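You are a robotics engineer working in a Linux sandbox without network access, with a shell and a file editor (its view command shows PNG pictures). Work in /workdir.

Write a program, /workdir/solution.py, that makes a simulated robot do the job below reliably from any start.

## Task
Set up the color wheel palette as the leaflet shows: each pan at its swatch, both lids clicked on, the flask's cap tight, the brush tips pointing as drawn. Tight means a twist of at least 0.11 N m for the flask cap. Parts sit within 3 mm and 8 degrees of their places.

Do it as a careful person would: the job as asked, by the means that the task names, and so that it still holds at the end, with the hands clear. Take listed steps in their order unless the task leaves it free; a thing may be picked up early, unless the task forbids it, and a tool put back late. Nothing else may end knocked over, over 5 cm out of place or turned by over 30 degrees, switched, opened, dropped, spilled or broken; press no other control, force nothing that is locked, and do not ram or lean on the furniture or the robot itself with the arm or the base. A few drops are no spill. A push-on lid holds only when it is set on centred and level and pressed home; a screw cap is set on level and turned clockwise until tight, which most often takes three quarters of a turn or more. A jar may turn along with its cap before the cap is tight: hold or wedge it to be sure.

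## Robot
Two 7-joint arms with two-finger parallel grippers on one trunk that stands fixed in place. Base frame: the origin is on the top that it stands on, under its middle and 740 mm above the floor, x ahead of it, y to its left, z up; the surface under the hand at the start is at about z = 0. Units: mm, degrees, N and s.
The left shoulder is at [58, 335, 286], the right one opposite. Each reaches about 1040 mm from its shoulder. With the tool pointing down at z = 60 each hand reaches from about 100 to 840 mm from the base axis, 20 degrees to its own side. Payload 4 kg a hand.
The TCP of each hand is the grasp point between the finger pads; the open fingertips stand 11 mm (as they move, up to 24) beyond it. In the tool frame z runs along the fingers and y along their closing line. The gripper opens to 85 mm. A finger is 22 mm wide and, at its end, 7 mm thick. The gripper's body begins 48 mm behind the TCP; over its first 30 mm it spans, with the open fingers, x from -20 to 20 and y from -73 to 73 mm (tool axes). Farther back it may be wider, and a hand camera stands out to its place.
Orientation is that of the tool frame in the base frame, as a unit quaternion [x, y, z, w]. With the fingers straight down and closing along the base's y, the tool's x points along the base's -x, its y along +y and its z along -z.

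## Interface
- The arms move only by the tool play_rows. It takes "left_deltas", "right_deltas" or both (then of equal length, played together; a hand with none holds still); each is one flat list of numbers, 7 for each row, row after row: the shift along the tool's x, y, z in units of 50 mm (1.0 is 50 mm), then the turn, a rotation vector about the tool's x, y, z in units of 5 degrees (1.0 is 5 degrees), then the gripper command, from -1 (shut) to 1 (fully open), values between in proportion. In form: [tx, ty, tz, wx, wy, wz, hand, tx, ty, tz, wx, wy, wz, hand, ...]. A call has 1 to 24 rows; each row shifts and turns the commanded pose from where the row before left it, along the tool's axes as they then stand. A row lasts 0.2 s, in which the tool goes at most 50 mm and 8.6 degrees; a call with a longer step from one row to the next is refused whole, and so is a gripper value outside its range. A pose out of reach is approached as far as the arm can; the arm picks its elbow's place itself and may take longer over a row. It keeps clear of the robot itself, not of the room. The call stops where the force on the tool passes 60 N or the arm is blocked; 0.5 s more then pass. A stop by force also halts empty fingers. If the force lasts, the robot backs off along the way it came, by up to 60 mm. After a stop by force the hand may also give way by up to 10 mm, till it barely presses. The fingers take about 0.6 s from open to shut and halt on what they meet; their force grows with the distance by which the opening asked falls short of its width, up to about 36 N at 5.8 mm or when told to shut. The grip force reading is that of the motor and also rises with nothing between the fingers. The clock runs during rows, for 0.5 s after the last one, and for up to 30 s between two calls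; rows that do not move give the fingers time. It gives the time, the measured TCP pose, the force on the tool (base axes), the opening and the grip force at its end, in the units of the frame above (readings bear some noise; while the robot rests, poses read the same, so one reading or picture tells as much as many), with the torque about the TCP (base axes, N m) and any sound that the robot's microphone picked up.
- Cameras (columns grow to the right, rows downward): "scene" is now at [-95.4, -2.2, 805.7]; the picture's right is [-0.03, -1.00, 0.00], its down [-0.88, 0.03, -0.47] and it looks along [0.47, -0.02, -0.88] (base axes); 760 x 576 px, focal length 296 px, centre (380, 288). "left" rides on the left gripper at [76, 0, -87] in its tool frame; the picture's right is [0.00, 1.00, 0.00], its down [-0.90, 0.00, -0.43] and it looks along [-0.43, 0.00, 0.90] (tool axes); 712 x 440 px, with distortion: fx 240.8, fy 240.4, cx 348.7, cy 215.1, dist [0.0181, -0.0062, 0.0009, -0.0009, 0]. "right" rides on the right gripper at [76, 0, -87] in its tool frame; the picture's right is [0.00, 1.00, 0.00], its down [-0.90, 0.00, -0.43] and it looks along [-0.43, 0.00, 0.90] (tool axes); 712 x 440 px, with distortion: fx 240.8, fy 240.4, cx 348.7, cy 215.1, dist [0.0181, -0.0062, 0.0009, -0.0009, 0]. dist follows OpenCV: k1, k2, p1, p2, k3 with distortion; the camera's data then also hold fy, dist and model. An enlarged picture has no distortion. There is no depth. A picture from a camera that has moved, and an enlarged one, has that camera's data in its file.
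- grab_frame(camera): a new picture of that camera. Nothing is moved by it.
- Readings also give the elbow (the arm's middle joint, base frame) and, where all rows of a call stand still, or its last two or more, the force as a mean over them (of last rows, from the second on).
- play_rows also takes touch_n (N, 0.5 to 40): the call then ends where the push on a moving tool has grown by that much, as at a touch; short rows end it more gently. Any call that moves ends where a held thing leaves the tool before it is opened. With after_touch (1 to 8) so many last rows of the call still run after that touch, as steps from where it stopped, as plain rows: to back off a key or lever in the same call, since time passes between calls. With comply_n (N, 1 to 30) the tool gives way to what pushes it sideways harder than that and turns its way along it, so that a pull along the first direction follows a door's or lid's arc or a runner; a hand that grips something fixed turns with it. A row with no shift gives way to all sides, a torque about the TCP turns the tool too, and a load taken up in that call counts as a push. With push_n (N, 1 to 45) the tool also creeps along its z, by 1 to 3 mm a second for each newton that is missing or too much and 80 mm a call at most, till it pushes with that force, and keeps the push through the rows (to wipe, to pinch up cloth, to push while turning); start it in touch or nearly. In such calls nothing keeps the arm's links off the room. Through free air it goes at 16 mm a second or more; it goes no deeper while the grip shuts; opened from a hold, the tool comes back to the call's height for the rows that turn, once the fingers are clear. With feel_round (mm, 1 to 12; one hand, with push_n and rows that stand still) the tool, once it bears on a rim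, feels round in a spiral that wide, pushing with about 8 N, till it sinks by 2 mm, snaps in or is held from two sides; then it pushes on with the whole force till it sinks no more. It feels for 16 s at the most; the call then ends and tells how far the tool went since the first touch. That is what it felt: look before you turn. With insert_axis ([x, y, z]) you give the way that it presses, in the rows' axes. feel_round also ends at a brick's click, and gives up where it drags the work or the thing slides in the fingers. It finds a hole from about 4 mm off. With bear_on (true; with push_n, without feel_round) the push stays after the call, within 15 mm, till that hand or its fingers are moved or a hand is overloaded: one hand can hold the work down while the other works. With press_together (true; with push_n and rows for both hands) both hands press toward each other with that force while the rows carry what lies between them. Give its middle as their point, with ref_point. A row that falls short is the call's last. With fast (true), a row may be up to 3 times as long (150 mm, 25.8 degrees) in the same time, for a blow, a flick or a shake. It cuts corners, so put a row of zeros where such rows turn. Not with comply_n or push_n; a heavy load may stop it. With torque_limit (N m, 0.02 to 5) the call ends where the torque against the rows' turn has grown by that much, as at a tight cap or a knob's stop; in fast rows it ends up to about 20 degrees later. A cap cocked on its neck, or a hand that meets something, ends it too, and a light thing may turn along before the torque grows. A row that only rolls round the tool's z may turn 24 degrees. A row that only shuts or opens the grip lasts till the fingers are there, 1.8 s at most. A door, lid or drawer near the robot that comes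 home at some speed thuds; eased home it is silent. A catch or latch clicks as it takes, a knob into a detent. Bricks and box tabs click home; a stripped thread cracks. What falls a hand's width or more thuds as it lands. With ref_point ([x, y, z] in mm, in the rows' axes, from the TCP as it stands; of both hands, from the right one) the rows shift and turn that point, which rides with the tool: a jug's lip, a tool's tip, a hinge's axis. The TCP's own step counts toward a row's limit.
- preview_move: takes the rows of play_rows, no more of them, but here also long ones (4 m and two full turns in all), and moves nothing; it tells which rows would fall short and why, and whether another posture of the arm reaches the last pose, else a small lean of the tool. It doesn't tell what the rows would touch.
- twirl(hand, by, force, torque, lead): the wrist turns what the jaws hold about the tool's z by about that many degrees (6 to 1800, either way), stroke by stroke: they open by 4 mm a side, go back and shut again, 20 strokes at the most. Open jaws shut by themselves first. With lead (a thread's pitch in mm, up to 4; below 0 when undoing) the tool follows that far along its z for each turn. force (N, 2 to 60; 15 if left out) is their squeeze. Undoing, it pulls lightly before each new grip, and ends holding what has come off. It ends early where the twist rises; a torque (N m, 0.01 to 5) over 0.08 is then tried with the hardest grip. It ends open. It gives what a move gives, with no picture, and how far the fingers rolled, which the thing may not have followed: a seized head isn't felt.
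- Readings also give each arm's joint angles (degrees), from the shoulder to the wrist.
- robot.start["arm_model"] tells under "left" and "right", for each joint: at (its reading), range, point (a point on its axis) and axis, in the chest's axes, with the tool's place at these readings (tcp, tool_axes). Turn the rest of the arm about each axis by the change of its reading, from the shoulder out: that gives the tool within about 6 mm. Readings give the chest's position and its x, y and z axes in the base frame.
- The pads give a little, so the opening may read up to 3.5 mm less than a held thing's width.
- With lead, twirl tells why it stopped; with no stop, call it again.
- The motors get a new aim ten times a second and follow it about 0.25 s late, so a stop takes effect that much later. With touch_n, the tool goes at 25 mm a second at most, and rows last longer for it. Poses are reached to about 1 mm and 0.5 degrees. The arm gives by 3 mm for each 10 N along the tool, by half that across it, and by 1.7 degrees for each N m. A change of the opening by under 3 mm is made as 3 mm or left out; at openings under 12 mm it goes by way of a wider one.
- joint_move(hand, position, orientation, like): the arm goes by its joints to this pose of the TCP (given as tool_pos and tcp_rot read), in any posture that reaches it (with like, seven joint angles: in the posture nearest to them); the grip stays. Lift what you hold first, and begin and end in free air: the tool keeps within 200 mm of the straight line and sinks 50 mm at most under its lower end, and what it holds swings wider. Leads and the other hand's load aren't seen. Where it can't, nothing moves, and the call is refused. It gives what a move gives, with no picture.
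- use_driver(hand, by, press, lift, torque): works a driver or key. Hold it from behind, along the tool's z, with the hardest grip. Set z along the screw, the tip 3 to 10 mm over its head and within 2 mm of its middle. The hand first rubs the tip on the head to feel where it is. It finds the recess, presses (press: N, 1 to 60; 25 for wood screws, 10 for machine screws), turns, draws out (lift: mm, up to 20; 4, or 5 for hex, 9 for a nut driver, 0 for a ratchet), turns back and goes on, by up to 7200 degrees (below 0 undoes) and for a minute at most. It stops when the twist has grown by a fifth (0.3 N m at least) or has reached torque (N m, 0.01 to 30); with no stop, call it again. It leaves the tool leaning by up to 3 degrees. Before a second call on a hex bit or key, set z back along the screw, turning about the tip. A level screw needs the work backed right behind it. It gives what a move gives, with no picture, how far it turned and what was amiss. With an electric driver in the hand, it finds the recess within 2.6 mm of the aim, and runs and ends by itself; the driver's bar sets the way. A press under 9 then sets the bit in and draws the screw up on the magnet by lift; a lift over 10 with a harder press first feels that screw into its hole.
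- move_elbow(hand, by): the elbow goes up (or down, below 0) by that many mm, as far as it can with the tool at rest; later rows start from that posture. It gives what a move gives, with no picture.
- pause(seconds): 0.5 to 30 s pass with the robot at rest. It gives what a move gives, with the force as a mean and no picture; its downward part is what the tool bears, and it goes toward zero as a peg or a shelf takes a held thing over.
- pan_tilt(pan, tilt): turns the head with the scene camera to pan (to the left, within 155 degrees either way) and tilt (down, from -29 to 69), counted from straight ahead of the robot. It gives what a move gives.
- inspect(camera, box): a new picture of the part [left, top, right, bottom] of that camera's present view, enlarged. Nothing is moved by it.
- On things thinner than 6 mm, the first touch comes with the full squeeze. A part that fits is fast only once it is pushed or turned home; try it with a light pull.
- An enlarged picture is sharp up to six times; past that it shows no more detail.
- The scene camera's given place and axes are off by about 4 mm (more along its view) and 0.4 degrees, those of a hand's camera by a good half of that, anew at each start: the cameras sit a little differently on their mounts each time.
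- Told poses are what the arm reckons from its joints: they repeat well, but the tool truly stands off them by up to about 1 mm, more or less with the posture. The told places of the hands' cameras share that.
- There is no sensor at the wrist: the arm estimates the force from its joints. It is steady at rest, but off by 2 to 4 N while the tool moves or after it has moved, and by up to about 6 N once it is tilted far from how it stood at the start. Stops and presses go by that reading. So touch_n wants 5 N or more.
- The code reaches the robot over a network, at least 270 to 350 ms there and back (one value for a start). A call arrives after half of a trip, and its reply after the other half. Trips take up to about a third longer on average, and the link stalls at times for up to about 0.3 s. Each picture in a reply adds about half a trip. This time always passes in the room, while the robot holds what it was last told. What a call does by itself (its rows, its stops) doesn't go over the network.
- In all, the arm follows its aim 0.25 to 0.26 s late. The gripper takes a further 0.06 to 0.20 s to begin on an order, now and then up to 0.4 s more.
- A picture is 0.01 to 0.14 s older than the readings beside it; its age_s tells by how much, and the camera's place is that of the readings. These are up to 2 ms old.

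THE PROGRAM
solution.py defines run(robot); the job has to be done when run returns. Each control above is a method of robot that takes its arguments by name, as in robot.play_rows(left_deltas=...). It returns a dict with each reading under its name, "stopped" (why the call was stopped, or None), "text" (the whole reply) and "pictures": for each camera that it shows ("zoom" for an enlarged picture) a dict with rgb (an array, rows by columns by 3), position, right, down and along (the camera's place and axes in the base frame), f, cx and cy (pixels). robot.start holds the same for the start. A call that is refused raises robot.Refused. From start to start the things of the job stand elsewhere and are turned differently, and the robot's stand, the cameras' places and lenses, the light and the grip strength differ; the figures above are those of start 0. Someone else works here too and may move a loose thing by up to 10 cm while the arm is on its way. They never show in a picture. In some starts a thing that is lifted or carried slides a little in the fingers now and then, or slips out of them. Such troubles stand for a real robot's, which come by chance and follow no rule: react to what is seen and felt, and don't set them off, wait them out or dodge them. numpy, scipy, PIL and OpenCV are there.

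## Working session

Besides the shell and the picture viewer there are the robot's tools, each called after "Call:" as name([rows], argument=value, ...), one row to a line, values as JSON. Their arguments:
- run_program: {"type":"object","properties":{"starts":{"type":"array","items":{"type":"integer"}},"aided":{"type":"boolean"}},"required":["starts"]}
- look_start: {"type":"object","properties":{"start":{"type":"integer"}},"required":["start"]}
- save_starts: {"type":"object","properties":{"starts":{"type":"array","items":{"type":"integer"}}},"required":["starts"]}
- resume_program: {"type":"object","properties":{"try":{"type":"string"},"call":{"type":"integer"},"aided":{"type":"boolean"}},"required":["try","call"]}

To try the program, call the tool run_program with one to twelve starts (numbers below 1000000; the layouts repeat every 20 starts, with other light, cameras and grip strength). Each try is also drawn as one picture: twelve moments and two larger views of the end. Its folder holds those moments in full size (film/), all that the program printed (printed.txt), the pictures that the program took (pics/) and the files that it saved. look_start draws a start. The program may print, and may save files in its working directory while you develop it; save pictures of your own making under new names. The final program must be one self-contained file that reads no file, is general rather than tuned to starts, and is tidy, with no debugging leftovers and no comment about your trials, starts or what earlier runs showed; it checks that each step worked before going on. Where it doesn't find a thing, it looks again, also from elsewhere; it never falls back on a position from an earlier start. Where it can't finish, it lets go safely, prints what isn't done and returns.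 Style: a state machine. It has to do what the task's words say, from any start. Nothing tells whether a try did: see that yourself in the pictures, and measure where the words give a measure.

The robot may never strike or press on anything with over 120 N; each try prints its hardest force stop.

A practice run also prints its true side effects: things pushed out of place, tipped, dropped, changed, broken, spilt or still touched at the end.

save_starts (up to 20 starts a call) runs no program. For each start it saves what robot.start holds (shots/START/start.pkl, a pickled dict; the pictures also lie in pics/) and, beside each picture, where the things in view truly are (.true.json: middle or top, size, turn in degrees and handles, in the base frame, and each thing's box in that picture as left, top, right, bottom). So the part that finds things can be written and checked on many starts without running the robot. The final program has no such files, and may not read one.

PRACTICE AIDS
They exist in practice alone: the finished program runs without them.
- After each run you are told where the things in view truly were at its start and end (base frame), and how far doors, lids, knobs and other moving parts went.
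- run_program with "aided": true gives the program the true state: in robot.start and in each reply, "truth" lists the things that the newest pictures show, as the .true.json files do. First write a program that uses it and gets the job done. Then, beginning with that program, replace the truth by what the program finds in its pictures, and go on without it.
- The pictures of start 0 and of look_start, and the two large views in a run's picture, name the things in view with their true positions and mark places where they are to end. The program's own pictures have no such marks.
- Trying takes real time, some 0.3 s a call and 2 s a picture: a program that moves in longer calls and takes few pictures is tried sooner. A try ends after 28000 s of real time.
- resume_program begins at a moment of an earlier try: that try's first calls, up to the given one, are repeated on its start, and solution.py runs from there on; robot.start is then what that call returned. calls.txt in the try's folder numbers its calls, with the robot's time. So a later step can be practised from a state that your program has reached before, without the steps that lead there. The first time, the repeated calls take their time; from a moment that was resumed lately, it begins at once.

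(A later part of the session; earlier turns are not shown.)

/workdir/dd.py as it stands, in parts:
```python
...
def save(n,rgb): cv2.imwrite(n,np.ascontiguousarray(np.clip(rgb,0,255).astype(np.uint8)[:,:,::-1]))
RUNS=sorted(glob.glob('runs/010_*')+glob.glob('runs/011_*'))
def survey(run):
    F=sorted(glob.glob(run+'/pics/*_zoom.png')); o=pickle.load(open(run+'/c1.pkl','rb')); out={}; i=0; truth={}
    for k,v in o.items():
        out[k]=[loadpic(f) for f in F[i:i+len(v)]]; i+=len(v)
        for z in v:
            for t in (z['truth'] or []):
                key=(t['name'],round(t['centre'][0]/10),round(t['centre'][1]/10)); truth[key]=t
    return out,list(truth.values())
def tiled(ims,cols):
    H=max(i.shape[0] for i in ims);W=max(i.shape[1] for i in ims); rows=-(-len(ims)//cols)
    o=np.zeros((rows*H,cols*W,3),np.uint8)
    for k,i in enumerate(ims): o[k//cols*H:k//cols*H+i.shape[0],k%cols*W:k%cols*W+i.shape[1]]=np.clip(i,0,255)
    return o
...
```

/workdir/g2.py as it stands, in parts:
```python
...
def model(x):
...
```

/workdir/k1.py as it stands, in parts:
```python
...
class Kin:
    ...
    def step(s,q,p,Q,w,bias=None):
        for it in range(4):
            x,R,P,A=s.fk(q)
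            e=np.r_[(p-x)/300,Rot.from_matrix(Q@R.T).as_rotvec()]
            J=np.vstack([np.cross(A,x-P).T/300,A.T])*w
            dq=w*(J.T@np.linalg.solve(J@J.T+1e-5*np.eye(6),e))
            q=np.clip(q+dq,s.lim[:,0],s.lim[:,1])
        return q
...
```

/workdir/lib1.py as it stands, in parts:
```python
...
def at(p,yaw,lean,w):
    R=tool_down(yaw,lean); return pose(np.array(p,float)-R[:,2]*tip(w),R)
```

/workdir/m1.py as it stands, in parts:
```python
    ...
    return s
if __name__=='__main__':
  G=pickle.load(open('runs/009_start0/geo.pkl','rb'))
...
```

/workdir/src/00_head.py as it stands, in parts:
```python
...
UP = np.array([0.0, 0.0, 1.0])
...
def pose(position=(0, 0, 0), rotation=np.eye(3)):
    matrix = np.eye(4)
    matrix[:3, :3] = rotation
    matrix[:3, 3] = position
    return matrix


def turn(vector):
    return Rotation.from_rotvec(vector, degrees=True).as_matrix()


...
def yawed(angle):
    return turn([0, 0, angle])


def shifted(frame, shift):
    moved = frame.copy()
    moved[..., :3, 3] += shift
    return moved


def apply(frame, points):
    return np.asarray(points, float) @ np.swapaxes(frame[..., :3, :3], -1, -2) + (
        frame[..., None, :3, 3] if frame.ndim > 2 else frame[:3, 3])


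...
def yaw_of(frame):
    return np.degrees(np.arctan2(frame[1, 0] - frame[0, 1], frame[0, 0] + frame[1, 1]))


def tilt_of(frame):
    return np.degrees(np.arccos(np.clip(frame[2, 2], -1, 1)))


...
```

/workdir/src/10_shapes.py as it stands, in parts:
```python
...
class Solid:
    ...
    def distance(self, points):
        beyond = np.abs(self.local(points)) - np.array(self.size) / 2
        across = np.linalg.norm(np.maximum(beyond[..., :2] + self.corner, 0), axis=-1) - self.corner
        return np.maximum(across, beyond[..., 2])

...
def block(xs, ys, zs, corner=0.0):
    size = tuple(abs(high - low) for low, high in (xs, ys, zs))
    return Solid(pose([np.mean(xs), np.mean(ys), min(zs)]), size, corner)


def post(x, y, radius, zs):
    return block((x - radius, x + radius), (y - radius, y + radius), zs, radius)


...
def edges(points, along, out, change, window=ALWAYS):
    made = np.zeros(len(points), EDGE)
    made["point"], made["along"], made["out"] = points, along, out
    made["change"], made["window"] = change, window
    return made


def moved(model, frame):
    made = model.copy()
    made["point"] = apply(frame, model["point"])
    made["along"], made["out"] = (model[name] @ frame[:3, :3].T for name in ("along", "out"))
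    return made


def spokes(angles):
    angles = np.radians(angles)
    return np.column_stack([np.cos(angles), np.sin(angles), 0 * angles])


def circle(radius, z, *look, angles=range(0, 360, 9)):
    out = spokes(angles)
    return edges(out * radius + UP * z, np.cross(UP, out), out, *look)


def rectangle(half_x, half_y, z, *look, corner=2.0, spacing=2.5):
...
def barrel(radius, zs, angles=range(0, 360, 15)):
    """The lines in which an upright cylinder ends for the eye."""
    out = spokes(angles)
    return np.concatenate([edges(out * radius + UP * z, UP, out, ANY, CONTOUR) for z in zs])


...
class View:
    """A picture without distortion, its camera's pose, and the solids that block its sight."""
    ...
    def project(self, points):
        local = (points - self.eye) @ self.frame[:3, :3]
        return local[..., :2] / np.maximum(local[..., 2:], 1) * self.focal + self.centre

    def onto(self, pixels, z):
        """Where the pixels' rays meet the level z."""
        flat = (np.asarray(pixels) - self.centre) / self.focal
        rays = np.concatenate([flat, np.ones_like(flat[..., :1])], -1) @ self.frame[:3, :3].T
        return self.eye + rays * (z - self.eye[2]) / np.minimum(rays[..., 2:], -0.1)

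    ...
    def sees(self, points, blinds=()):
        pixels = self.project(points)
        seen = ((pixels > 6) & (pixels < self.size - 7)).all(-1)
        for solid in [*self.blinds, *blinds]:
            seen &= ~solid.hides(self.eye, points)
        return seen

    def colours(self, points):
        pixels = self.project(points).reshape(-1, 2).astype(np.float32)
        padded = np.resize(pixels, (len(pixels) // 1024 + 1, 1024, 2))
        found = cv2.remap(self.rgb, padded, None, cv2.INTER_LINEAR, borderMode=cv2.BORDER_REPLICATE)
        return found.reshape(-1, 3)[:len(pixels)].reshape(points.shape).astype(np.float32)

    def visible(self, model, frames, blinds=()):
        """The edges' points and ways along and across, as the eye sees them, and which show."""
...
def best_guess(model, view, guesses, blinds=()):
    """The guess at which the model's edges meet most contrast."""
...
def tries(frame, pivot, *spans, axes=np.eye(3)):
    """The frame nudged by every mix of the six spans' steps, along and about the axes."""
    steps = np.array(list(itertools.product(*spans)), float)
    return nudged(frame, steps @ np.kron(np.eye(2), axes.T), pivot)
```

```bash
cd /workdir && cat > m3.py <<'E'
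from m1 import *
import collections
pan=np.concatenate([rectangle(15,9,11,WHITER),rectangle(16,10,11,DARKER),rectangle(16,10,0,ANY,NEAR)])
rim=rectangle(15.5,9.5,11,0)['point']; spots=np.array(list(itertools.product(np.linspace(-12,12,7),np.linspace(-6,6,4),[11])))
D=collections.defaultdict(list)
for r in RUNS:
    o,t=survey(r)
    for k in ('scene','left','left2'):
        if k not in o: continue
        v=View(o[k])
        for x in t:
            if 'pan' not in x['name'] or x['tilt']>3: continue
            T=pose(np.array(x['centre'])-[0,0,5.5],yawed(x['yaw']))
            if not v.sees(apply(T,rim)).all(): continue
            T=best_guess(pan[::3],v,tries(T,T[:3,3],range(-16,17),range(-16,17),[0],[0],[0],[0]))
            T,q=fit(pan,[v],T,[3,3,1,.1,.1,3])
            if q<.75: continue
            c=np.median(v.colours(apply(T,spots)),0); w=v.colours(apply(T,rim)); D[x['name'][:-10]].append([*c,np.percentile(w.min(1),70),np.percentile(w.max(1),70),q,k=='scene'])
pickle.dump(dict(D),open('col.pkl','wb'))
for n,a in D.items():
    a=np.array(a); c=a[:,:3]; ch=c/c.max(1,keepdims=True); b=c.max(1)/a[:,4]
    print('%-12s'%n,len(a),np.median(c,0),'chroma',np.median(ch,0),ch.min(0),ch.max(0),'rel',np.percentile(b,[0,50,100]),'rim',np.percentile(a[:,4],[0,100]))
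E
time python3 m3.py
```

```text
lemon        50 [248.25 240.25 102.5 ] chroma [1.   0.98 0.41] [1.   0.93 0.08] [1.  1.  0.9] rel [0.83 1.   1.06] rim [160.9 255. ]
ochre        45 [191. 138.  27.] chroma [1.   0.74 0.14] [1.   0.67 0.1 ] [1.   0.81 0.25] rel [0.67 0.77 1.  ] rim [165. 255.]
orange       48 [235.25 102.75  22.5 ] chroma [1.   0.43 0.09] [1.   0.34 0.01] [1.   0.65 0.43] rel [0.8  0.97 1.01] rim [155. 255.]
scarlet      40 [211.5   18.75  21.5 ] chroma [1.   0.09 0.1 ] [1.   0.05 0.05] [1.  0.2 0.2] rel [0.7  0.84 0.98] rim [158.9 255. ]
rose         50 [241. 107. 188.] chroma [1.   0.45 0.79] [1.   0.34 0.67] [1.   0.68 0.89] rel [0.84 0.97 1.02] rim [166.9 255. ]
violet       40 [137.   44.  189.5] chroma [0.71 0.23 1.  ] [0.63 0.17 1.  ] [0.81 0.31 1.  ] rel [0.58 0.76 0.92] rim [149.9 255. ]
ultramarine  51 [ 30.  64. 218.] chroma [0.14 0.29 1.  ] [0.09 0.23 1.  ] [0.26 0.42 1.  ] rel [0.71 0.87 1.  ] rim [152. 255.]
turquoise    50 [ 11. 184. 192.] chroma [0.06 0.97 1.  ] [0.03 0.92 0.98] [0.13 1.   1.  ] rel [0.62 0.78 0.95] rim [150. 255.]
sap green    50 [ 70.5  175.    31.75] chroma [0.4  1.   0.18] [0.33 1.   0.11] [0.48 1.   0.25] rel [0.56 0.71 0.85] rim [159.9 255. ]
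umber        34 [90.  38.  18.5] chroma [1.   0.43 0.21] [1.   0.35 0.12] [1.   0.49 0.28] rel [0.3  0.38 0.59] rim [157. 255.]
gray         49 [108.  112.5 124.5] chroma [0.89 0.93 1.  ] [0.81 0.87 1.  ] [1. 1. 1.] rel [0.36 0.51 0.71] rim [140.8 255. ]
black        54 [23.  22.5 24. ] chroma [0.98 0.93 1.  ] [0.82 0.85 0.83] [1. 1. 1.] rel [0.06 0.1  0.2 ] rim [144. 255.]
real	0m16.203s
user	0m16.776s
sys	0m0.152s
```

```bash
cd /workdir && cat > src/15_kit.py <<'E'


# ------------------------------------------------------------------ the kit

MAT_TOP, WHEEL_TOP = 6.0, 22.6
BOARD = block((-126, 126), (-197, 133), (-16.6, 0), 18)

# Each paint: its swatch's bearing on the wheel, and its colour beside a white of 250.
PAINTS = {"scarlet": (-90, (211, 19, 21)), "orange": (-60, (240, 103, 22)),
          "ochre": (-30, (191, 138, 27)), "lemon": (0, (250, 242, 102)),
          "turquoise": (150, (11, 186, 194)), "ultramarine": (180, (30, 64, 218)),
          "violet": (-150, (137, 44, 190)), "rose": (-120, (241, 107, 188)),
          "black": (30, (24, 24, 25)), "gray": (60, (112, 117, 127)),
          "umber": (90, (94, 40, 19)), "sap green": (120, (70, 176, 32))}


@dataclass(eq=False)
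class Kind:
    name: str
    body: Solid
    period: float        # the turn about z after which it looks the same; 0 if round
    model: np.ndarray    # its edges
    patch: tuple         # its dark patch: the height, and the ranges of length and width
    spots: np.ndarray    # where its colour shows
    whites: np.ndarray   # where it is white
    tints: dict          # the colours that it comes in
    hold: float          # the height of the fingertips over its foot in a grip
    sunk: float          # how deep it sits in or over its seat


def grid(xs, ys, zs):
    return np.array(list(itertools.product(xs, ys, zs)), float)


def brush_edges():
    lying = pose([0, 0, 5], turn([0, 90, 0]))
    top = spokes(range(130, 231, 10))
    ends = [edges(top * radius + UP * x, np.cross(UP, top), UP * np.sign(x), ANY)
            for radius, x in ((4.6, 50.8), (1.2, -60.3))]
    return moved(np.concatenate([barrel(5, range(-52, 49, 6)), barrel(3.2, range(56, 79, 4)), *ends]), lying)


def flask_edges():
    corner = moved(barrel(4.5, range(5, 38, 4), range(0, 91, 15)), pose([14.5, 14.5, 0]))
    return np.concatenate([
        circle(6.4, 53, WHITER, angles=range(0, 360, 15)), circle(9.6, 52.4, ANY, FAR),
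        rectangle(18.9, 18.9, 39, ANY, (-0.55, -0.02), corner=5),
        rectangle(17, 17, 42, ANY, (-1, -0.55), corner=5), rectangle(19, 19, 1, ANY, NEAR, corner=5),
        *(moved(corner, pose(rotation=yawed(angle))) for angle in range(0, 360, 90))])


NOWHERE = np.zeros((0, 3))
PAN = Kind("pan", block((-16, 16), (-10, 10), (0, 11), 1), 180,
           np.concatenate([rectangle(14.95, 8.95, 11, WHITER), rectangle(16, 10, 11, DARKER),
                           rectangle(16, 10, 0, ANY, NEAR)]),
           (11, (17, 40), (9, 25)), grid(range(-12, 13, 4), range(-6, 7, 4), [11]),
           rectangle(15.5, 9.5, 11, ANY)["point"],
           {f"{name} pan": colour for name, (_, colour) in PAINTS.items()}, 5.3, 4.8)
CUP = Kind("cup", post(0, 0, 18, (0, 24)), 0,
           np.concatenate([circle(14.9, 24, WHITER), circle(18, 23, ANY, FAR), circle(18, 1, ANY, NEAR),
                           circle(17.05, 24, DARKER, NEAR), barrel(18, range(4, 21, 4))]),
           (24, (25, 36), (21, 34)), grid(range(-8, 9, 4), range(-8, 9, 4), [24]),
           circle(16, 24, ANY)["point"], {"cup": (120, 118, 115)}, 14.0, 5.1)
LID = Kind("lid", post(0, 0, 21, (0, 11)), 0,
           np.concatenate([circle(21.1, 10, ANY, FAR), circle(21, 0, ANY, NEAR),
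                           circle(20.1, 11, ANY, NEAR), barrel(21.1, (3, 6))]),
           (8, (37, 60), (35, 52)), grid(range(-12, 13, 6), range(-12, 13, 6), [11]),
           NOWHERE, {"lid": (35, 90, 190)}, 2.5, 3.0)
FLASK = Kind("flask", block((-19, 19), (-19, 19), (0, 53), 4.5), 90, flask_edges(),
             (53, (9, 16), (7, 15)), grid((-12, 12), (-12, -9, 9, 12), [42]),
             NOWHERE, {"flask": (150, 187, 192)}, 27.0, 8.0)
CAP = Kind("cap", post(0, 0, 14, (0, 13.5)), 0,
           np.concatenate([circle(13.8, 12.7, ANY, FAR), circle(13.9, 0.3, ANY, NEAR),
                           circle(12.9, 13.5, ANY, NEAR), barrel(14, (3, 6, 9))]),
           (9, (24, 44), (22, 36)), grid(range(-8, 9, 4), range(-8, 9, 4), [13.5]),
           NOWHERE, {"cap": (40, 39, 40)}, 4.0, 2.0)
BRUSH = Kind("brush", block((-61, 102), (-5, 5), (0, 10), 1), 360, brush_edges(),
             (5, (92, 128), (6, 16)), grid(range(-45, 46, 6), (-3, 3), [8]),
             NOWHERE, {"red brush": (170, 22, 20), "green brush": (35, 115, 50)}, -1.5, 5.0)
KINDS = (PAN, CUP, LID, FLASK, CAP, BRUSH)


@dataclass(eq=False)
class Step:
    """One part of the leaflet: its seat in the wheel's frame, or on the part of an earlier step."""
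    name: str
    kind: Kind
    tint: str
    seat: np.ndarray
    under: "Step" = None
    placed: np.ndarray = None
    fast: bool = False
    setbacks: int = 0


def leaflet():
    steps = [Step(f"{name} pan", PAN, f"{name} pan", pose(rotation=yawed(bearing)) @ pose([88.4, 0, 0]))
             for name, (bearing, _) in PAINTS.items()]
    cups = [Step(f"{side} cup", CUP, "cup", pose([0, y, 0])) for side, y in (("left", 46.4), ("right", -46.4))]
    lids = [Step(f"{cup.name}'s lid", LID, "lid", pose([0, 0, 21]), cup) for cup in cups]
    flask = Step("flask", FLASK, "flask", pose())
    return [*steps, *cups, *lids, flask, Step("flask's cap", CAP, "cap", pose([0, 0, 51]), flask),
            Step("green brush", BRUSH, "green brush", pose([-30.5, -171.5, 7.4])),
            Step("red brush", BRUSH, "red brush", pose([-30.5, -142.0, 7.4]))]


def wheel_edges():
    """The rims of the wheel's wells, and its swatches."""
    well = np.concatenate([
        moved(np.concatenate([rectangle(16.5, 10.45, 3.7, WHITER, corner=2.5, spacing=5),
                              rectangle(19.07, 13.02, 4.84, DARKER, corner=4, spacing=5)]), pose([88.4, 0, 0])),
        circle(118.8, 0, ANY, angles=range(-7, 8, 2))])
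    ring = np.concatenate([circle(18.61, 3.95, WHITER, angles=range(0, 360, 15)),
                           circle(21.61, 5.08, DARKER, angles=range(0, 360, 15))])
    return np.concatenate([
        *(moved(well, pose(rotation=yawed(angle))) for angle in range(0, 360, 30)),
        *(moved(ring, pose([0, y, 0])) for y in (-46.4, 46.4)),
        rectangle(19.58, 19.58, 6.92, WHITER, spacing=4), rectangle(22.71, 22.71, 8.05, DARKER, corner=4, spacing=4)])


WHEEL = wheel_edges()
E
cat > src/17_find.py <<'E'


# ------------------------------------------------------------------ finding things

@dataclass(eq=False)
class Thing:
    kind: Kind
    frame: np.ndarray
    agreement: float
    unlike: dict    # for each tint of its kind, how unlike it looks

    @property
    def solid(self):
        return self.kind.body.at(self.frame)


def hue_of(colours):
    """The colours without their brightness and glare; zero for gray."""
    colours = np.asarray(colours, float)
    low, high = colours.min(-1, keepdims=True), colours.max(-1, keepdims=True)
    return (colours - low) / np.maximum(high - low, 0.3 * high + 10)


def unlikeness(colours, white, wanted):
    gap = np.linalg.norm(hue_of(colours) - hue_of(wanted), axis=-1)
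    if white is None:
        return gap
    return np.hypot(gap, 1.5 * (np.max(colours, -1) / np.maximum(white, 1) - np.max(wanted, -1) / 250))


def as_thing(kind, view, frame, agreement):
    spots, whites = (apply(frame, points) for points in (kind.spots, kind.whites))
    colour = np.median(view.colours(spots), 0)
    white = np.percentile(view.colours(whites).max(1), 70) if len(whites) else None
    return Thing(kind, frame, agreement,
                 {tint: float(unlikeness(colour, white, wanted)) for tint, wanted in kind.tints.items()})


def dark_patches(view):
    """Compact patches with something whiter all around: middle pixel, length, width and yaw."""
    whiteness = cv2.GaussianBlur(view.rgb.min(2), (0, 0), 0.6)
    found = []
    for level in (*range(14, 80, 6), *range(80, 250, 10)):
        outlines, nesting = cv2.findContours((whiteness > level).astype(np.uint8), cv2.RETR_CCOMP,
                                             cv2.CHAIN_APPROX_NONE)
        for outline, links in zip(outlines, nesting[0] if outlines else ()):
            if links[3] < 0 or not 36 < len(outline) < 2500:
                continue
            flat = view.onto(outline[:, 0], 15)[:, :2].astype(np.float32)
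            middle, sides, yaw = cv2.minAreaRect(flat)
            if cv2.contourArea(flat) > 0.66 * sides[0] * sides[1] and min(sides) > 5:
                found.append((view.project(np.array([*middle, 15])), max(sides), min(sides),
                              yaw + 90 * (sides[1] > sides[0])))
    return found


def patches_like(view, patches, z, lengths, widths):
    """One place and yaw for each cluster of patches that have the size when at the level z."""
    clusters = []
    scale = (view.eye[2] - z) / (view.eye[2] - 15)
    for pixel, length, width, yaw in patches:
        if lengths[0] < length * scale < lengths[1] and widths[0] < width * scale < widths[1]:
            place = view.onto(pixel, z)
            near = [cluster for cluster in clusters if np.linalg.norm(cluster[0][0] - place) < 0.3 * widths[1]]
            if near:
                near[0].append((place, yaw))
            else:
                clusters.append([(place, yaw)])
    return [cluster[len(cluster) // 2] for cluster in clusters]


def find_wheel(view):
    """The wheel's frame from its ring of swatches, or None."""
    bearings = np.array([bearing for bearing, _ in PAINTS.values()])
    colours = np.array([colour for _, colour in PAINTS.values()])
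    guesses = np.array([pose(place, yawed(yaw + 90 + flip)) @ pose([-114.4, 0, 0]) @ pose(rotation=yawed(-bearing))
                        for place, yaw in patches_like(view, dark_patches(view), WHEEL_TOP, (28, 44), (5, 13))
                        for flip in (0, 180) for bearing in bearings])
    if not len(guesses):
        return None
    swatches, gaps = (apply(guesses, 114.4 * spokes(bearings + shift)) for shift in (0, 15))
    unlike = unlikeness(view.colours(swatches), view.colours(gaps).min(-1), colours)
    likeness = (np.maximum(1 - unlike / 0.7, 0) * view.sees(swatches)).sum(1)
    for best in np.argsort(-likeness)[:3]:
        if likeness[best] < 2.5:
            break
        frame = guesses[best]
        frame = best_guess(WHEEL[::5], view, tries(frame, frame[:3, 3], range(-6, 7), range(-6, 7),
                                                   [0], [0], [0], range(-3, 4)))
        frame, agreement = fit(WHEEL, [view], frame, (3, 3, 0.3, 0.05, 0.05, 2), 1.5)
        if agreement > 0.3:
            return frame
    return None


def settle(kind, view, place, yaw, level):
    """The pose of a part whose dark patch lies at the place, and how well its edges agree."""
    flat = pose(place - UP * kind.patch[0], yawed(yaw))
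    few = kind.model[::1 + len(kind.model) // 110] if kind is not BRUSH else kind.model
    if kind is BRUSH:
        guesses = tries(flat, place, range(-9, 10, 2), (-1, 0, 1), [0], [0], [0], (-1, 0, 1, 179, 180, 181),
                        axes=flat[:3, :3])
    elif kind is FLASK:
        guesses = tries(flat, place, (-1, 0, 1), (-1, 0, 1), [0], [0], [0], range(0, 90, 4))
    elif kind is PAN:
        guesses = tries(flat, place, (-1, 0, 1), (-1, 0, 1), [0], [0], [0], (-4, 0, 4))
    else:
        guesses = tries(flat, place, range(-5, 6), range(-5, 6), [0], [0], [0], [0])
    frame, agreement = fit(kind.model, [view], best_guess(few, view, guesses), (3, 3, 3, 0.3, 0.3, 5), 1.5)
    if 0.15 < agreement < 0.93 and kind is not BRUSH:
        leans = range(-28, 29, 7)
        top = apply(frame, UP * kind.patch[0]) if agreement > 0.5 else place
        guesses = tries(shifted(frame, top - apply(frame, UP * kind.patch[0])), top, (-1, 0, 1), (-1, 0, 1),
                        [0], leans, leans, (-8, 0, 8) if kind.period else [0])
        leaning, better = fit(kind.model, [view], best_guess(few, view, guesses), (3, 3, 3, 8, 8, 8), 1.5)
        if better > agreement + 0.06:
            return leaning, better
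    return frame, agreement


def find_things(view, wheel, kinds=KINDS):
    """The parts that the view shows."""
    patches, found = dark_patches(view), []
    for kind in kinds:
        height, lengths, widths = kind.patch
        for level in (MAT_TOP / 2, WHEEL_TOP):
            for place, yaw in patches_like(view, patches, level + height, lengths, widths):
                local = apply(np.linalg.inv(wheel), place) * (1, 1, 0)
                if local[0] > 185 or (BOARD.distance(local) <= 0) != (level == WHEEL_TOP):
                    continue
                thing = as_thing(kind, view, *settle(kind, view, place, yaw, level))
                found.append(thing)
    return found
E
cat > d1.py <<'E'
from dd import *
import time,sys
for f in ('00_head','10_shapes','15_kit','17_find'): exec(open(f'src/{f}.py').read())
from m1 import fingers
rec=[]
for r in RUNS[int(sys.argv[1])::2]:
    o,t=survey(r); t0=time.time(); W=find_wheel(View(o['scene'])); t1=time.time()
    print(r[-2:],None if W is None else (W[:3,3],round(yaw_of(W),1)),'%.1f'%(t1-t0),end=' ')
    for k in o:
        v=View(o[k]); t0=time.time(); F=find_things(v,W); print(k,len(F),'%.1fs'%(time.time()-t0),end=' ')
        for f in F:
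            c=apply(f.frame,UP*f.kind.body.size[2]/2+(f.kind is BRUSH)*np.array([19,0,0])); m=[x for x in t if np.linalg.norm(np.array(x['centre'][:2])-c[:2])<(16 if k=='scene' else 9) and f.kind.name in x['name']]
            rec.append((r,k,f.kind.name,f.frame,f.agreement,f.unlike,m[0] if m else None))
    print()
pickle.dump(rec,open(f'rec{sys.argv[1]}.pkl','wb'))
E
export OMP_NUM_THREADS=1 OPENBLAS_NUM_THREADS=1; (python3 d1.py 0 > d0.txt 2>&1 & python3 d1.py 1 > d1.txt 2>&1; wait); cat d0.txt d1.txt
```

```text
20 (array([337.5 ,  26.45,  22.35]), np.float64(-0.1)) 0.5 scene 125 6.2s left 35 1.9s right 25 1.3s 
22 (array([343.31,  74.67,  23.13]), np.float64(-0.1)) 0.4 scene 134 6.4s left 57 2.5s right 14 0.8s 
24 (array([346.51,  14.05,  22.6 ]), np.float64(-0.6)) 0.4 scene 122 5.6s left 49 2.3s right 37 1.7s 
26 (array([336.01,  78.23,  21.55]), np.float64(0.1)) 0.4 scene 129 6.4s left 55 2.2s right 10 0.5s 
28 (array([343.9 , -79.73,  22.43]), np.float64(-0.2)) 0.4 scene 116 5.4s left 29 1.2s right 46 2.2s 
30 (array([290.87, -18.4 ,  22.06]), np.float64(0.0)) 0.4 scene 116 4.7s left 27 1.1s left2 25 1.3s right 31 1.4s right2 3 0.1s 
32 (array([338.64,  17.62,  21.49]), np.float64(-0.2)) 0.3 scene 142 5.9s left 44 1.6s left2 52 2.4s right 24 1.0s right2 5 0.2s 
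34 (array([334.51, 123.97,  22.12]), np.float64(0.2)) 0.3 scene 129 5.7s left 67 2.5s left2 39 1.7s right 6 0.3s right2 3 0.1s 
36 (array([347.49,  15.14,  23.12]), np.float64(-0.1)) 0.3 scene 139 5.2s left 49 1.7s left2 37 1.9s right 25 1.0s right2 3 0.1s 
38 (array([338.89, 117.88,  21.54]), np.float64(0.3)) 0.3 scene 102 4.2s left 65 2.3s left2 26 1.2s right 13 0.5s right2 4 0.1s 
45 (array([342.4 , -78.64,  21.62]), np.float64(-0.1)) 0.3 scene 141 5.8s left 27 1.1s left2 27 1.4s right 45 2.1s right2 3 0.2s 
21 (array([283.88, 121.85,  21.52]), np.float64(-0.0)) 0.4 scene 123 6.2s left 71 3.0s right 9 0.5s 
23 (array([294.59,  66.56,  22.1 ]), np.float64(-0.0)) 0.3 scene 119 5.6s left 53 2.3s right 11 0.8s 
25 (array([342.37, -76.39,  22.22]), np.float64(0.3)) 0.3 scene 136 5.9s left 36 1.6s right 40 1.9s 
27 (array([342.2 , 121.87,  22.1 ]), np.float64(-0.1)) 0.4 scene 108 5.2s left 68 2.5s right 5 0.3s 
29 (array([343.66, 123.38,  21.89]), np.float64(-0.4)) 0.3 scene 120 5.9s left 56 2.2s right 5 0.3s 
31 (array([343.07, 126.15,  23.44]), np.float64(0.2)) 0.4 scene 104 4.9s left 68 2.7s left2 45 2.0s right 9 0.4s right2 4 0.2s 
33 (array([332.06,  72.59,  22.27]), np.float64(-0.3)) 0.3 scene 112 4.9s left 58 2.4s left2 46 2.1s right 16 0.6s right2 5 0.1s 
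35 (array([343.16, 118.35,  21.74]), np.float64(0.2)) 0.3 scene 135 5.9s left 74 2.9s left2 40 1.9s right 11 0.5s right2 5 0.2s 
37 (array([343.94,  21.31,  21.92]), np.float64(0.0)) 0.3 scene 129 5.4s left 47 1.8s left2 37 1.7s right 16 0.7s right2 5 0.1s 
39 (array([341.54, 126.71,  22.74]), np.float64(-0.3)) 0.3 scene 115 4.7s left 70 2.6s left2 49 1.8s right 8 0.4s right2 2 0.1s 
47 (array([339.28, 114.94,  21.54]), np.float64(0.2)) 0.3 scene 112 4.8s left 72 2.6s left2 48 2.0s right 5 0.3s right2 1 0.1s 
```

```bash
cd /workdir && cat > d2.py <<'E'
from dd import *
for f in ('00_head','10_shapes','15_kit','17_find'): exec(open(f'src/{f}.py').read())
rec=pickle.load(open('rec0.pkl','rb'))+pickle.load(open('rec1.pkl','rb'))
for k in ('pan','cup','flask','brush','lid','cap'):
    R=[x for x in rec if x[2]==k]; T=[x for x in R if x[6]]; F=[x for x in R if not x[6]]
    print(k,len(T),len(F))
    if T:
        print('  true agree',np.percentile([x[4] for x in T],[0,1,2,5,20,50]),'unlike',np.percentile([min(x[5].values()) for x in T],[50,95,99,100]))
        for x in sorted(T,key=lambda x:x[4])[:6]: print('    low',x[0][-2:],x[1],x[3][:3,3].round(),'%.2f'%x[4],x[6]['name'][:6],x[6]['tilt'],'%.0f'%tilt_of(x[3]))
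        print('  wrong tint',[(x[0][-2:],x[1],x[6]['name'][:6],min(x[5],key=x[5].get)) for x in T if k=='pan' and min(x[5],key=x[5].get)[:4]!=x[6]['name'][:4]])
    F=[x for x in F if min(x[5].values())<0.6]
    if T:
      for x in sorted(F,key=lambda x:-x[4])[:6]: print('    false',x[0][-2:],x[1],x[3][:3,3].round(),'%.2f'%x[4],'%.2f'%min(x[5].values()),min(x[5],key=x[5].get),'%.0f'%tilt_of(x[3]))
    else: print('  hist',np.histogram([x[4] for x in F],np.arange(0,1.01,.1))[0])
E
python3 d2.py
```

```text
pan 615 1479
  true agree [0.13 0.34 0.45 0.82 0.89 0.94] unlike [0.08 0.26 0.49 0.72]
    low 29 scene [287. 399.   3.] 0.13 violet 0 0
    low 20 left [301. 283.   5.] 0.30 lemon  0 35
    low 28 scene [312. 273.   3.] 0.31 violet 0 0
    low 36 scene [348. 294.   3.] 0.31 black  0 16
    low 36 scene [411. 241.   4.] 0.32 orange 0 18
    low 36 scene [411. 193.   4.] 0.32 scarle 0 25
  wrong tint [('20', 'left', 'ochre ', 'lemon pan'), ('20', 'left', 'lemon ', 'orange pan'), ('28', 'scene', 'violet', 'turquoise pan'), ('36', 'scene', 'black ', 'gray pan'), ('36', 'scene', 'scarle', 'gray pan'), ('36', 'scene', 'orange', 'gray pan'), ('36', 'scene', 'turquo', 'gray pan'), ('45', 'scene', 'scarle', 'black pan'), ('21', 'scene', 'umber ', 'gray pan'), ('25', 'scene', 'scarle', 'gray pan'), ('29', 'scene', 'violet', 'gray pan'), ('31', 'scene', 'scarle', 'gray pan'), ('31', 'left', 'ochre ', 'lemon pan'), ('31', 'left', 'lemon ', 'orange pan'), ('31', 'left2', 'ochre ', 'lemon pan'), ('31', 'left2', 'lemon ', 'orange pan'), ('39', 'scene', 'ochre ', 'black pan')]
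    false 47 left [388.  49.  24.] 0.78 0.57 gray pan 11
    false 33 right [382.  -7.  25.] 0.74 0.57 gray pan 23
    false 32 scene [413. -27.  24.] 0.72 0.51 gray pan 24
    false 47 scene [414. 156.  25.] 0.71 0.60 gray pan 29
    false 24 scene [434.  10.  24.] 0.63 0.57 gray pan 26
    false 23 scene [251.  -9.  24.] 0.62 0.55 gray pan 11
cup 66 470
  true agree [0.71 0.71 0.73 0.82 0.9  0.93] unlike [0.25 0.53 0.57 0.59]
    low 24 scene [ 206. -290.    3.] 0.71 dipper 17 15
    low 25 scene [ 206. -325.    3.] 0.72 dipper 18 15
    low 45 scene [ 205. -326.    3.] 0.76 dipper 18 17
    low 25 right [ 201. -319.    6.] 0.81 dipper 18 14
    low 45 right [ 204. -320.    7.] 0.82 dipper 18 14
    low 45 right2 [ 100. -427.    1.] 0.83 dipper 0 0
  wrong tint []
    false 20 scene [ 373. -316.    6.] 0.58 0.22 cup 33
    false 21 scene [310. 202.  25.] 0.50 0.59 cup 29
    false 33 scene [ 395. -281.    8.] 0.46 0.20 cup 41
    false 34 scene [ 370. -217.    5.] 0.42 0.21 cup 24
    false 30 right [ 349. -360.    3.] 0.37 0.28 cup 0
flask 44 434
  true agree [0.74 0.75 0.77 0.78 0.82 0.87] unlike [0.49 0.69 0.8  0.82]
    low 38 right [ 382. -118.   -0.] 0.74 square 0 0
    low 47 right [ 386. -118.    3.] 0.77 square 0 0
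    low 27 right [ 384. -121.    2.] 0.78 square 0 0
    low 26 right [ 386. -169.    3.] 0.78 square 0 0
    low 34 right [ 376. -106.    4.] 0.79 square 0 0
    low 35 scene [ 403. -122.    3.] 0.80 square 0 0
  wrong tint []
    false 32 left2 [ 92. 591.  14.] 0.59 0.39 flask 39
    false 20 scene [537. 113.  12.] 0.52 0.55 flask 34
    false 26 scene [536. -54.  13.] 0.51 0.48 flask 35
    false 37 left2 [176. 611.   4.] 0.49 0.46 flask 15
    false 36 left2 [167. 612.  10.] 0.49 0.48 flask 30
    false 45 left2 [ 84. 517.   7.] 0.48 0.55 flask 21
brush 4 12
  true agree [0.55 0.55 0.55 0.55 0.56 0.56] unlike [0.02 0.03 0.03 0.03]
    low 32 scene [ 449. -246.    2.] 0.55 red tr 90 0
    low 29 scene [ 452. -138.    2.] 0.56 red tr 90 0
    low 47 scene [ 451. -146.    2.] 0.57 red tr 90 0
    low 21 scene [ 392. -138.    3.] 0.69 red tr 90 0
  wrong tint []
    false 37 scene [ 464. -230.    3.] 0.64 0.04 red brush 0
    false 30 left [414. 520.   3.] 0.60 0.24 red brush 0
    false 30 left [338. 104.  21.] 0.54 0.49 red brush 0
    false 26 left [199. 167.   3.] 0.51 0.18 green brush 0
    false 26 left [199. 167.   3.] 0.51 0.18 green brush 0
    false 22 left [204. 176.   3.] 0.46 0.22 green brush 0
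lid 0 991
  hist [ 0  1  3  4  3  0  0  0  6 53]
cap 0 695
  hist [  0   0   0   1  39 193 161  58  17  25]
```

```bash
cd /workdir && python3 - <<'E'
from dd import *
for f in ('00_head','10_shapes','15_kit','17_find'): exec(open(f'src/{f}.py').read())
ims=[]
for r,k,p in (('010_start20','left',[290,260,10]),('011_start31','left',[290,330,10]),('011_start31','left2',[290,330,10]),('010_start25','right',[201,-319,10]),('010_start20','scene',[420,-270,10]),('010_start27','right',[420,-170,10]),('011_start36','scene',[420,-270,10]),('010_start23','right',[370,-230,10])):
    o,t=survey('runs/'+r); v=View(o[k]); u=v.project(np.array(p,float)).astype(int); im=np.pad(v.rgb,((200,200),(200,200),(0,0))); ims.append(im[u[1]+50:u[1]+350,u[0]:u[0]+400])
save('v/a.png',tiled(ims,4))
E
```

```text
(no output)
```

View /workdir/v/a.png

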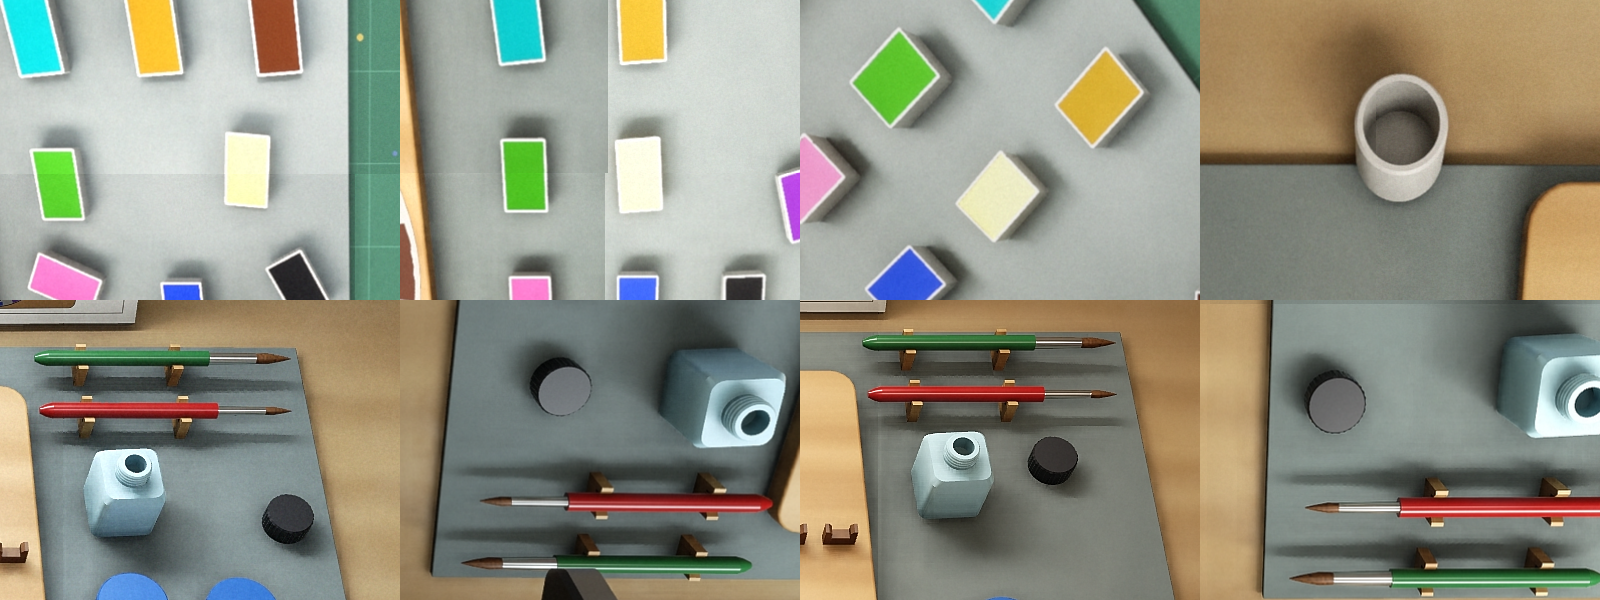

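```bash
cd /workdir && python3 - <<'E'
s=open('src/17_find.py').read()
a=s.index('def hue_of'); b=s.index('def patches_like')
s=s[:a]+'''def hue_of(colours):
    """Each colour's hue as a pure colour, and how much of it there is (0 for gray, up to 1)."""
    low, high = np.min(colours, -1, keepdims=True), np.max(colours, -1, keepdims=True)
    return (colours - low) / (high - low + 1), np.minimum((high - low) / (0.3 * high + 10), 1)[..., 0]


def unlikeness(colours, wanted, white=None):
    """How unlike the colours are to the wanted ones; 0 is alike, 1 quite different."""
    (hue, strength), (wanted_hue, wanted_strength) = hue_of(colours), hue_of(np.array(wanted))
    if white is None:
        brightest, dimmest = np.max(colours, -1) / 160, np.max(colours, -1) / 330
    else:
        brightest = np.max(colours, -1) / np.maximum(white, 1)
        dimmest = brightest / np.interp(white, (230, 250), (1, 1.35))
    shade = np.max(wanted, -1) / 250
    return np.linalg.norm([np.minimum(strength, wanted_strength) * np.linalg.norm(hue - wanted_hue, axis=-1),
                           0.7 * (strength - wanted_strength),
                           1.5 * (shade - np.clip(shade, dimmest, brightest))], axis=0)


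def as_thing(kind, view, frame, agreement=1.0):
    spots, whites = (apply(frame, points) for points in (kind.spots, kind.whites))
    colour = np.median(view.colours(spots), 0)
    white = np.percentile(view.colours(whites).max(1), 70) if len(whites) else None
    return Thing(kind, frame, agreement,
                 {tint: float(unlikeness(colour, wanted, white)) for tint, wanted in kind.tints.items()})


def patches(view):
    """Compact patches that stand out all around: their middle's pixel, length, width and yaw."""
    whiteness = cv2.GaussianBlur(view.rgb.min(2), (0, 0), 0.6)
    redness = cv2.GaussianBlur(view.rgb[..., 0].astype(np.float32) - view.rgb[..., 1], (0, 0), 2)
    masks = itertools.chain((whiteness > level for level in (*range(14, 80, 6), *range(80, 250, 10))),
                            (redness > level for level in (-65, -50, -38, -28, 45, 65, 85, 110)))
    found = []
    for mask in masks:
        for outline in cv2.findContours(mask.astype(np.uint8), cv2.RETR_LIST, cv2.CHAIN_APPROX_NONE)[0]:
            if not 36 < len(outline) < 2500:
                continue
            flat = view.onto(outline[:, 0], 15)[:, :2].astype(np.float32)
            middle, sides, yaw = cv2.minAreaRect(flat)
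            if cv2.contourArea(flat) > 0.66 * sides[0] * sides[1] and min(sides) > 5:
                found.append((view.project(np.array([*middle, 15])), max(sides), min(sides),
                              yaw + 90 * (sides[1] > sides[0])))
    return found


'''+s[b:]
s=s.replace('def patches_like(view, patches, z','def patches_like(view, found, z').replace('yaw in patches:','yaw in found:').replace('dark_patches(view), WHEEL','patches(view), WHEEL')
s=s.replace('unlikeness(view.colours(swatches), view.colours(gaps).min(-1), colours)','unlikeness(view.colours(swatches), colours, view.colours(gaps).min(-1))')
s=s.replace('def settle(kind, view, place, yaw, level):','def settle(kind, view, place, yaw):').replace('dark patch','patch')
a=s.index('def find_things')
s=s[:a]+'''def find_things(view, wheel, kinds=KINDS, raw=False):
    """The parts that the view shows."""
    seen, found = patches(view), []
    for kind in kinds:
        height, lengths, widths = kind.patch
        for level in (MAT_TOP / 2, WHEEL_TOP):
            for place, yaw in patches_like(view, seen, level + kind.raised + height, lengths, widths):
                local = apply(np.linalg.inv(wheel), place) * (1, 1, 0)
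                if local[0] > 185 or (BOARD.distance(local) <= 0) != (level == WHEEL_TOP):
                    continue
                if as_thing(kind, view, pose(place - UP * height, yawed(yaw))).oddness < 0.6:
                    found.append(as_thing(kind, view, *settle(kind, view, place, yaw)))
    if raw: return found
    things = []
    for thing in sorted(found, key=lambda thing: -thing.merit):
        if thing.merit > 0.5 and not any(thing.overlaps(other) for other in things):
            things.append(thing)
    return things
'''
s=s.replace('''        return self.kind.body.at(self.frame)
''','''        return self.kind.body.at(self.frame)

    @property
    def middle(self):
        return apply(self.frame, UP * self.kind.body.size[2] / 2)

    @property
    def oddness(self):
        return min(self.unlike.values())

    @property
    def merit(self):
        return self.agreement - 0.4 * self.oddness

    def overlaps(self, other):
        return min(self.solid.distance(other.middle), other.solid.distance(self.middle)) < 2
''')
open('src/17_find.py','w').write(s)
s=open('src/15_kit.py').read()
s=s.replace('''grid((-12, 12), (-12, -9, 9, 12), [42]),
             NOWHERE, {"flask": (150, 187, 192)}''','''grid((-3, 0, 3), (-3, 0, 3), [53]),
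             NOWHERE, {"flask": (55, 88, 95)}''').replace('{"cap": (40, 39, 40)}','{"cap": (56, 55, 56)}').replace('its dark patch','its plain patch')
s=s.replace('''over its seat
''','''over its seat
    raised: float = 0.0  # how high it mostly lies over the ground
''').replace('-1.5, 5.0)','-1.5, 5.0, 10.0)')
open('src/15_kit.py','w').write(s)
E
sed -i 's/F=find_things(v,W)/F=find_things(v,W,raw=True)/' d1.py
cat > d2.py <<'E'
from dd import *
for f in ('00_head','10_shapes','15_kit','17_find'): exec(open(f'src/{f}.py').read())
rec=pickle.load(open('rec0.pkl','rb'))+pickle.load(open('rec1.pkl','rb'))
K={k.name:k for k in KINDS}; import collections
G=collections.defaultdict(list)
for x in rec: t=Thing(K[x[2]],x[3],x[4],x[5]); t.m=x[6]; t.r=x[0][-2:]+x[1]; G[x[0],x[1]].append(t)
A=[]
for key,found in G.items():
    things=[]
    for t in sorted(found,key=lambda t:-t.merit):
        if t.merit>0.35 and not any(t.overlaps(o) for o in things): things.append(t)
    A+=things
    if key[1]=='scene':
        c=collections.Counter(t.kind.name for t in things if t.merit>.5); print(key[0][-2:],*[c[k] for k in K],end=' | ')
print()
sh=lambda t:'%s %s m%.2f a%.2f %s t%.0f;'%(t.r,t.frame[:3,3].round(),t.merit,t.agreement,min(t.unlike,key=t.unlike.get),tilt_of(t.frame))
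for k in K:
    R=sorted([t for t in A if t.kind.name==k],key=lambda t:t.merit); T=[t for t in R if t.m]; F=[t for t in R if not t.m]
    print(k,len(T),len(F),np.histogram([t.merit for t in T],np.arange(.3,1.01,.1))[0],np.histogram([t.merit for t in F],np.arange(.3,1.01,.1))[0])
    print('  low',*map(sh,T[:3])); print('  false',*map(sh,F[::-1][:5] if T else [t for t in F if .45<t.merit<.7][-8:]))
    if k=='pan': print('  wrong',[(t.r,t.m['name'][:6],min(t.unlike,key=t.unlike.get)) for t in T if min(t.unlike,key=t.unlike.get)[:4]!=t.m['name'][:4]]); print('  tilt',[(t.r,t.m['tilt'],round(tilt_of(t.frame))) for t in T if abs(t.m['tilt']-tilt_of(t.frame))>7])
E
export OMP_NUM_THREADS=1 OPENBLAS_NUM_THREADS=1; (python3 d1.py 0 > d0.txt 2>&1 & python3 d1.py 1 > d1.txt 2>&1; wait); tail -n2 d0.txt; python3 d2.py
```

```text
38 (array([338.89, 117.88,  21.54]), np.float64(0.3)) 0.4 scene 61 2.8s left 41 1.5s left2 24 1.2s right 20 0.8s right2 7 0.2s 
45 (array([342.4 , -78.64,  21.62]), np.float64(-0.1)) 0.4 scene 76 3.4s left 19 0.9s left2 22 1.2s right 28 1.4s right2 9 0.3s 
20 12 1 2 1 2 2 | 22 12 2 2 1 0 2 | 24 12 1 2 1 3 2 | 26 12 2 2 1 1 2 | 28 12 1 2 1 1 2 | 30 12 1 2 1 1 2 | 32 12 2 2 1 1 2 | 34 12 2 2 1 1 2 | 36 12 2 1 1 1 2 | 38 12 2 2 1 3 2 | 45 12 1 2 1 1 2 | 21 11 2 2 1 3 2 | 23 12 1 1 1 2 2 | 25 12 0 2 1 2 2 | 27 11 2 4 1 1 2 | 29 13 2 2 1 1 2 | 31 12 2 2 1 0 2 | 33 12 2 2 1 1 2 | 35 12 2 2 1 0 2 | 37 12 2 2 1 1 2 | 39 14 2 2 1 1 2 | 47 11 1 2 1 2 2 | 
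pan 607 136 [  1   0   1   5  34 205 361] [77 46 12  1  0  0  0]
  low 45scene [402.  71.   4.] m0.35 a0.48 gray pan t21; 29left [427. 400.   3.] m0.56 a0.67 gray pan t0; 29left [426. 294.   4.] m0.64 a0.67 scarlet pan t0;
  false 36left [420.  66.  23.] m0.60 a0.81 gray pan t26; 36right [411. -21.  23.] m0.56 a0.72 gray pan t20; 29scene [418. 169.  24.] m0.56 a0.70 gray pan t20; 25right [252. -75.  25.] m0.54 a0.77 orange pan t33; 21left [333.  49.  21.] m0.53 a0.72 ochre pan t12;
  wrong [('45scene', 'scarle', 'gray pan')]
  tilt [('45scene', 0, 21), ('34scene', 14, 5), ('20scene', 0, 27), ('31left2', 13, 0), ('27left', 13, 0), ('47left', 13, 0), ('30left', 16, 27), ('31left2', 0, 7), ('37left', 16, 0), ('29left', 0, 15), ('20left', 0, 18), ('26left', 0, 15), ('22left', 0, 18), ('31left', 0, 8)]
cup 61 1 [ 0  0  0  1 13 34 13] [0 0 1 0 0 0 0]
  low 45scene [ 205. -326.    3.] m0.70 a0.76 cup t17; 38right [ 239. -120.    1.] m0.70 a0.88 cup t0; 45right2 [ 100. -427.    1.] m0.74 a0.82 cup t0;
  false 35left [336. 172.  24.] m0.51 a0.66 cup t22;
lid 0 99 [0 0 0 0 0 0 0] [ 2  1  1  1  1 17 76]
  low
  false 36scene [ 300. -399.    3.] m0.48 a0.50 lid t0; 27scene [337.  75.  23.] m0.55 a0.79 lid t0; 27scene [338. 168.  23.] m0.61 a0.84 lid t5;
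flask 44 8 [ 0  0  0  2 14 27  1] [5 3 0 0 0 0 0]
  low 38right [ 382. -118.   -0.] m0.62 a0.74 flask t0; 34right [ 376. -106.    4.] m0.66 a0.79 flask t0; 36right [ 383. -218.    2.] m0.73 a0.83 flask t0;
  false 20scene [537. 113.  12.] m0.42 a0.52 flask t34; 37right2 [ 213. -744.    7.] m0.41 a0.51 flask t21; 21right [479. -71.  10.] m0.41 a0.50 flask t30; 22scene [539. -81.  15.] m0.38 a0.45 flask t41; 21scene [482. 223.  12.] m0.37 a0.50 flask t35;
cap 0 112 [0 0 0 0 0 0 0] [36 36  6  2  3  7 22]
  low
  false 38scene [257.  73.  22.] m0.51 a0.68 cap t0; 24scene [432.  15.  23.] m0.54 a0.76 cap t25; 21scene [357. 168.  24.] m0.54 a0.78 cap t34; 38scene [414.  72.  23.] m0.55 a0.71 cap t29; 21scene [205.  73.  22.] m0.56 a0.79 cap t16; 38left [293. 198.  23.] m0.56 a0.69 cap t11; 24left [301.  97.  23.] m0.62 a0.83 cap t33; 24right [412. -23.  24.] m0.70 a0.74 cap t37;
brush 51 51 [ 0  0  0  0  4  9 38] [ 2  6  7  0 10 10 16]
  low 27right [ 447. -131.   13.] m0.72 a0.72 red brush t0; 33scene [ 438. -184.   12.] m0.75 a0.75 red brush t0; 34scene [ 443. -132.   13.] m0.76 a0.78 red brush t0;
  false 24scene [ 491. -247.   15.] m0.99 a0.99 green brush t0; 29scene [ 491. -137.   11.] m0.99 a1.00 green brush t0; 32scene [ 485. -242.   14.] m0.98 a1.00 green brush t0; 32right [ 490. -237.   14.] m0.97 a0.97 green brush t0; 38scene [ 489. -140.   12.] m0.96 a0.99 green brush t0;
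```

```bash
cd /workdir && cat > d3.py <<'E'
from dd import *
import sys
for f in ('00_head','10_shapes','15_kit','17_find'): exec(open(f'src/{f}.py').read())
def draw(v,things,sc=1):
    im=v.rgb.copy()
    for t in things:
        P,_,_,sh=v.visible(t.kind.model,t.frame)
        for u in v.project(P[sh]): cv2.circle(im,tuple(np.round(u*16).astype(int)),10,(255,0,255),-1,cv2.LINE_AA,4)
        cv2.putText(im,'%s %.2f %.2f'%(t.kind.name,t.agreement,t.oddness),tuple((v.project(t.frame[:3,3])+[-40,48]).astype(int)),0,.45,(255,255,0),1)
    return im
if __name__=='__main__':
  ims=[]
  for a in sys.argv[1:]:
    r=[x for x in RUNS if x.endswith(a)][0]; o,t=survey(r); v=View(o['scene']); W=find_wheel(v); F=find_things(v,W)
    u=v.project(W[:3,3]+[-20,-330,0]).astype(int); ims.append(draw(v,F)[max(u[1]-230,0):u[1]+270,u[0]-200:u[0]+200])
  save('v/a.png',tiled(ims,4))
E
python3 d3.py 22 31 35 36 23 25 20 21
```

```text
(no output)
```

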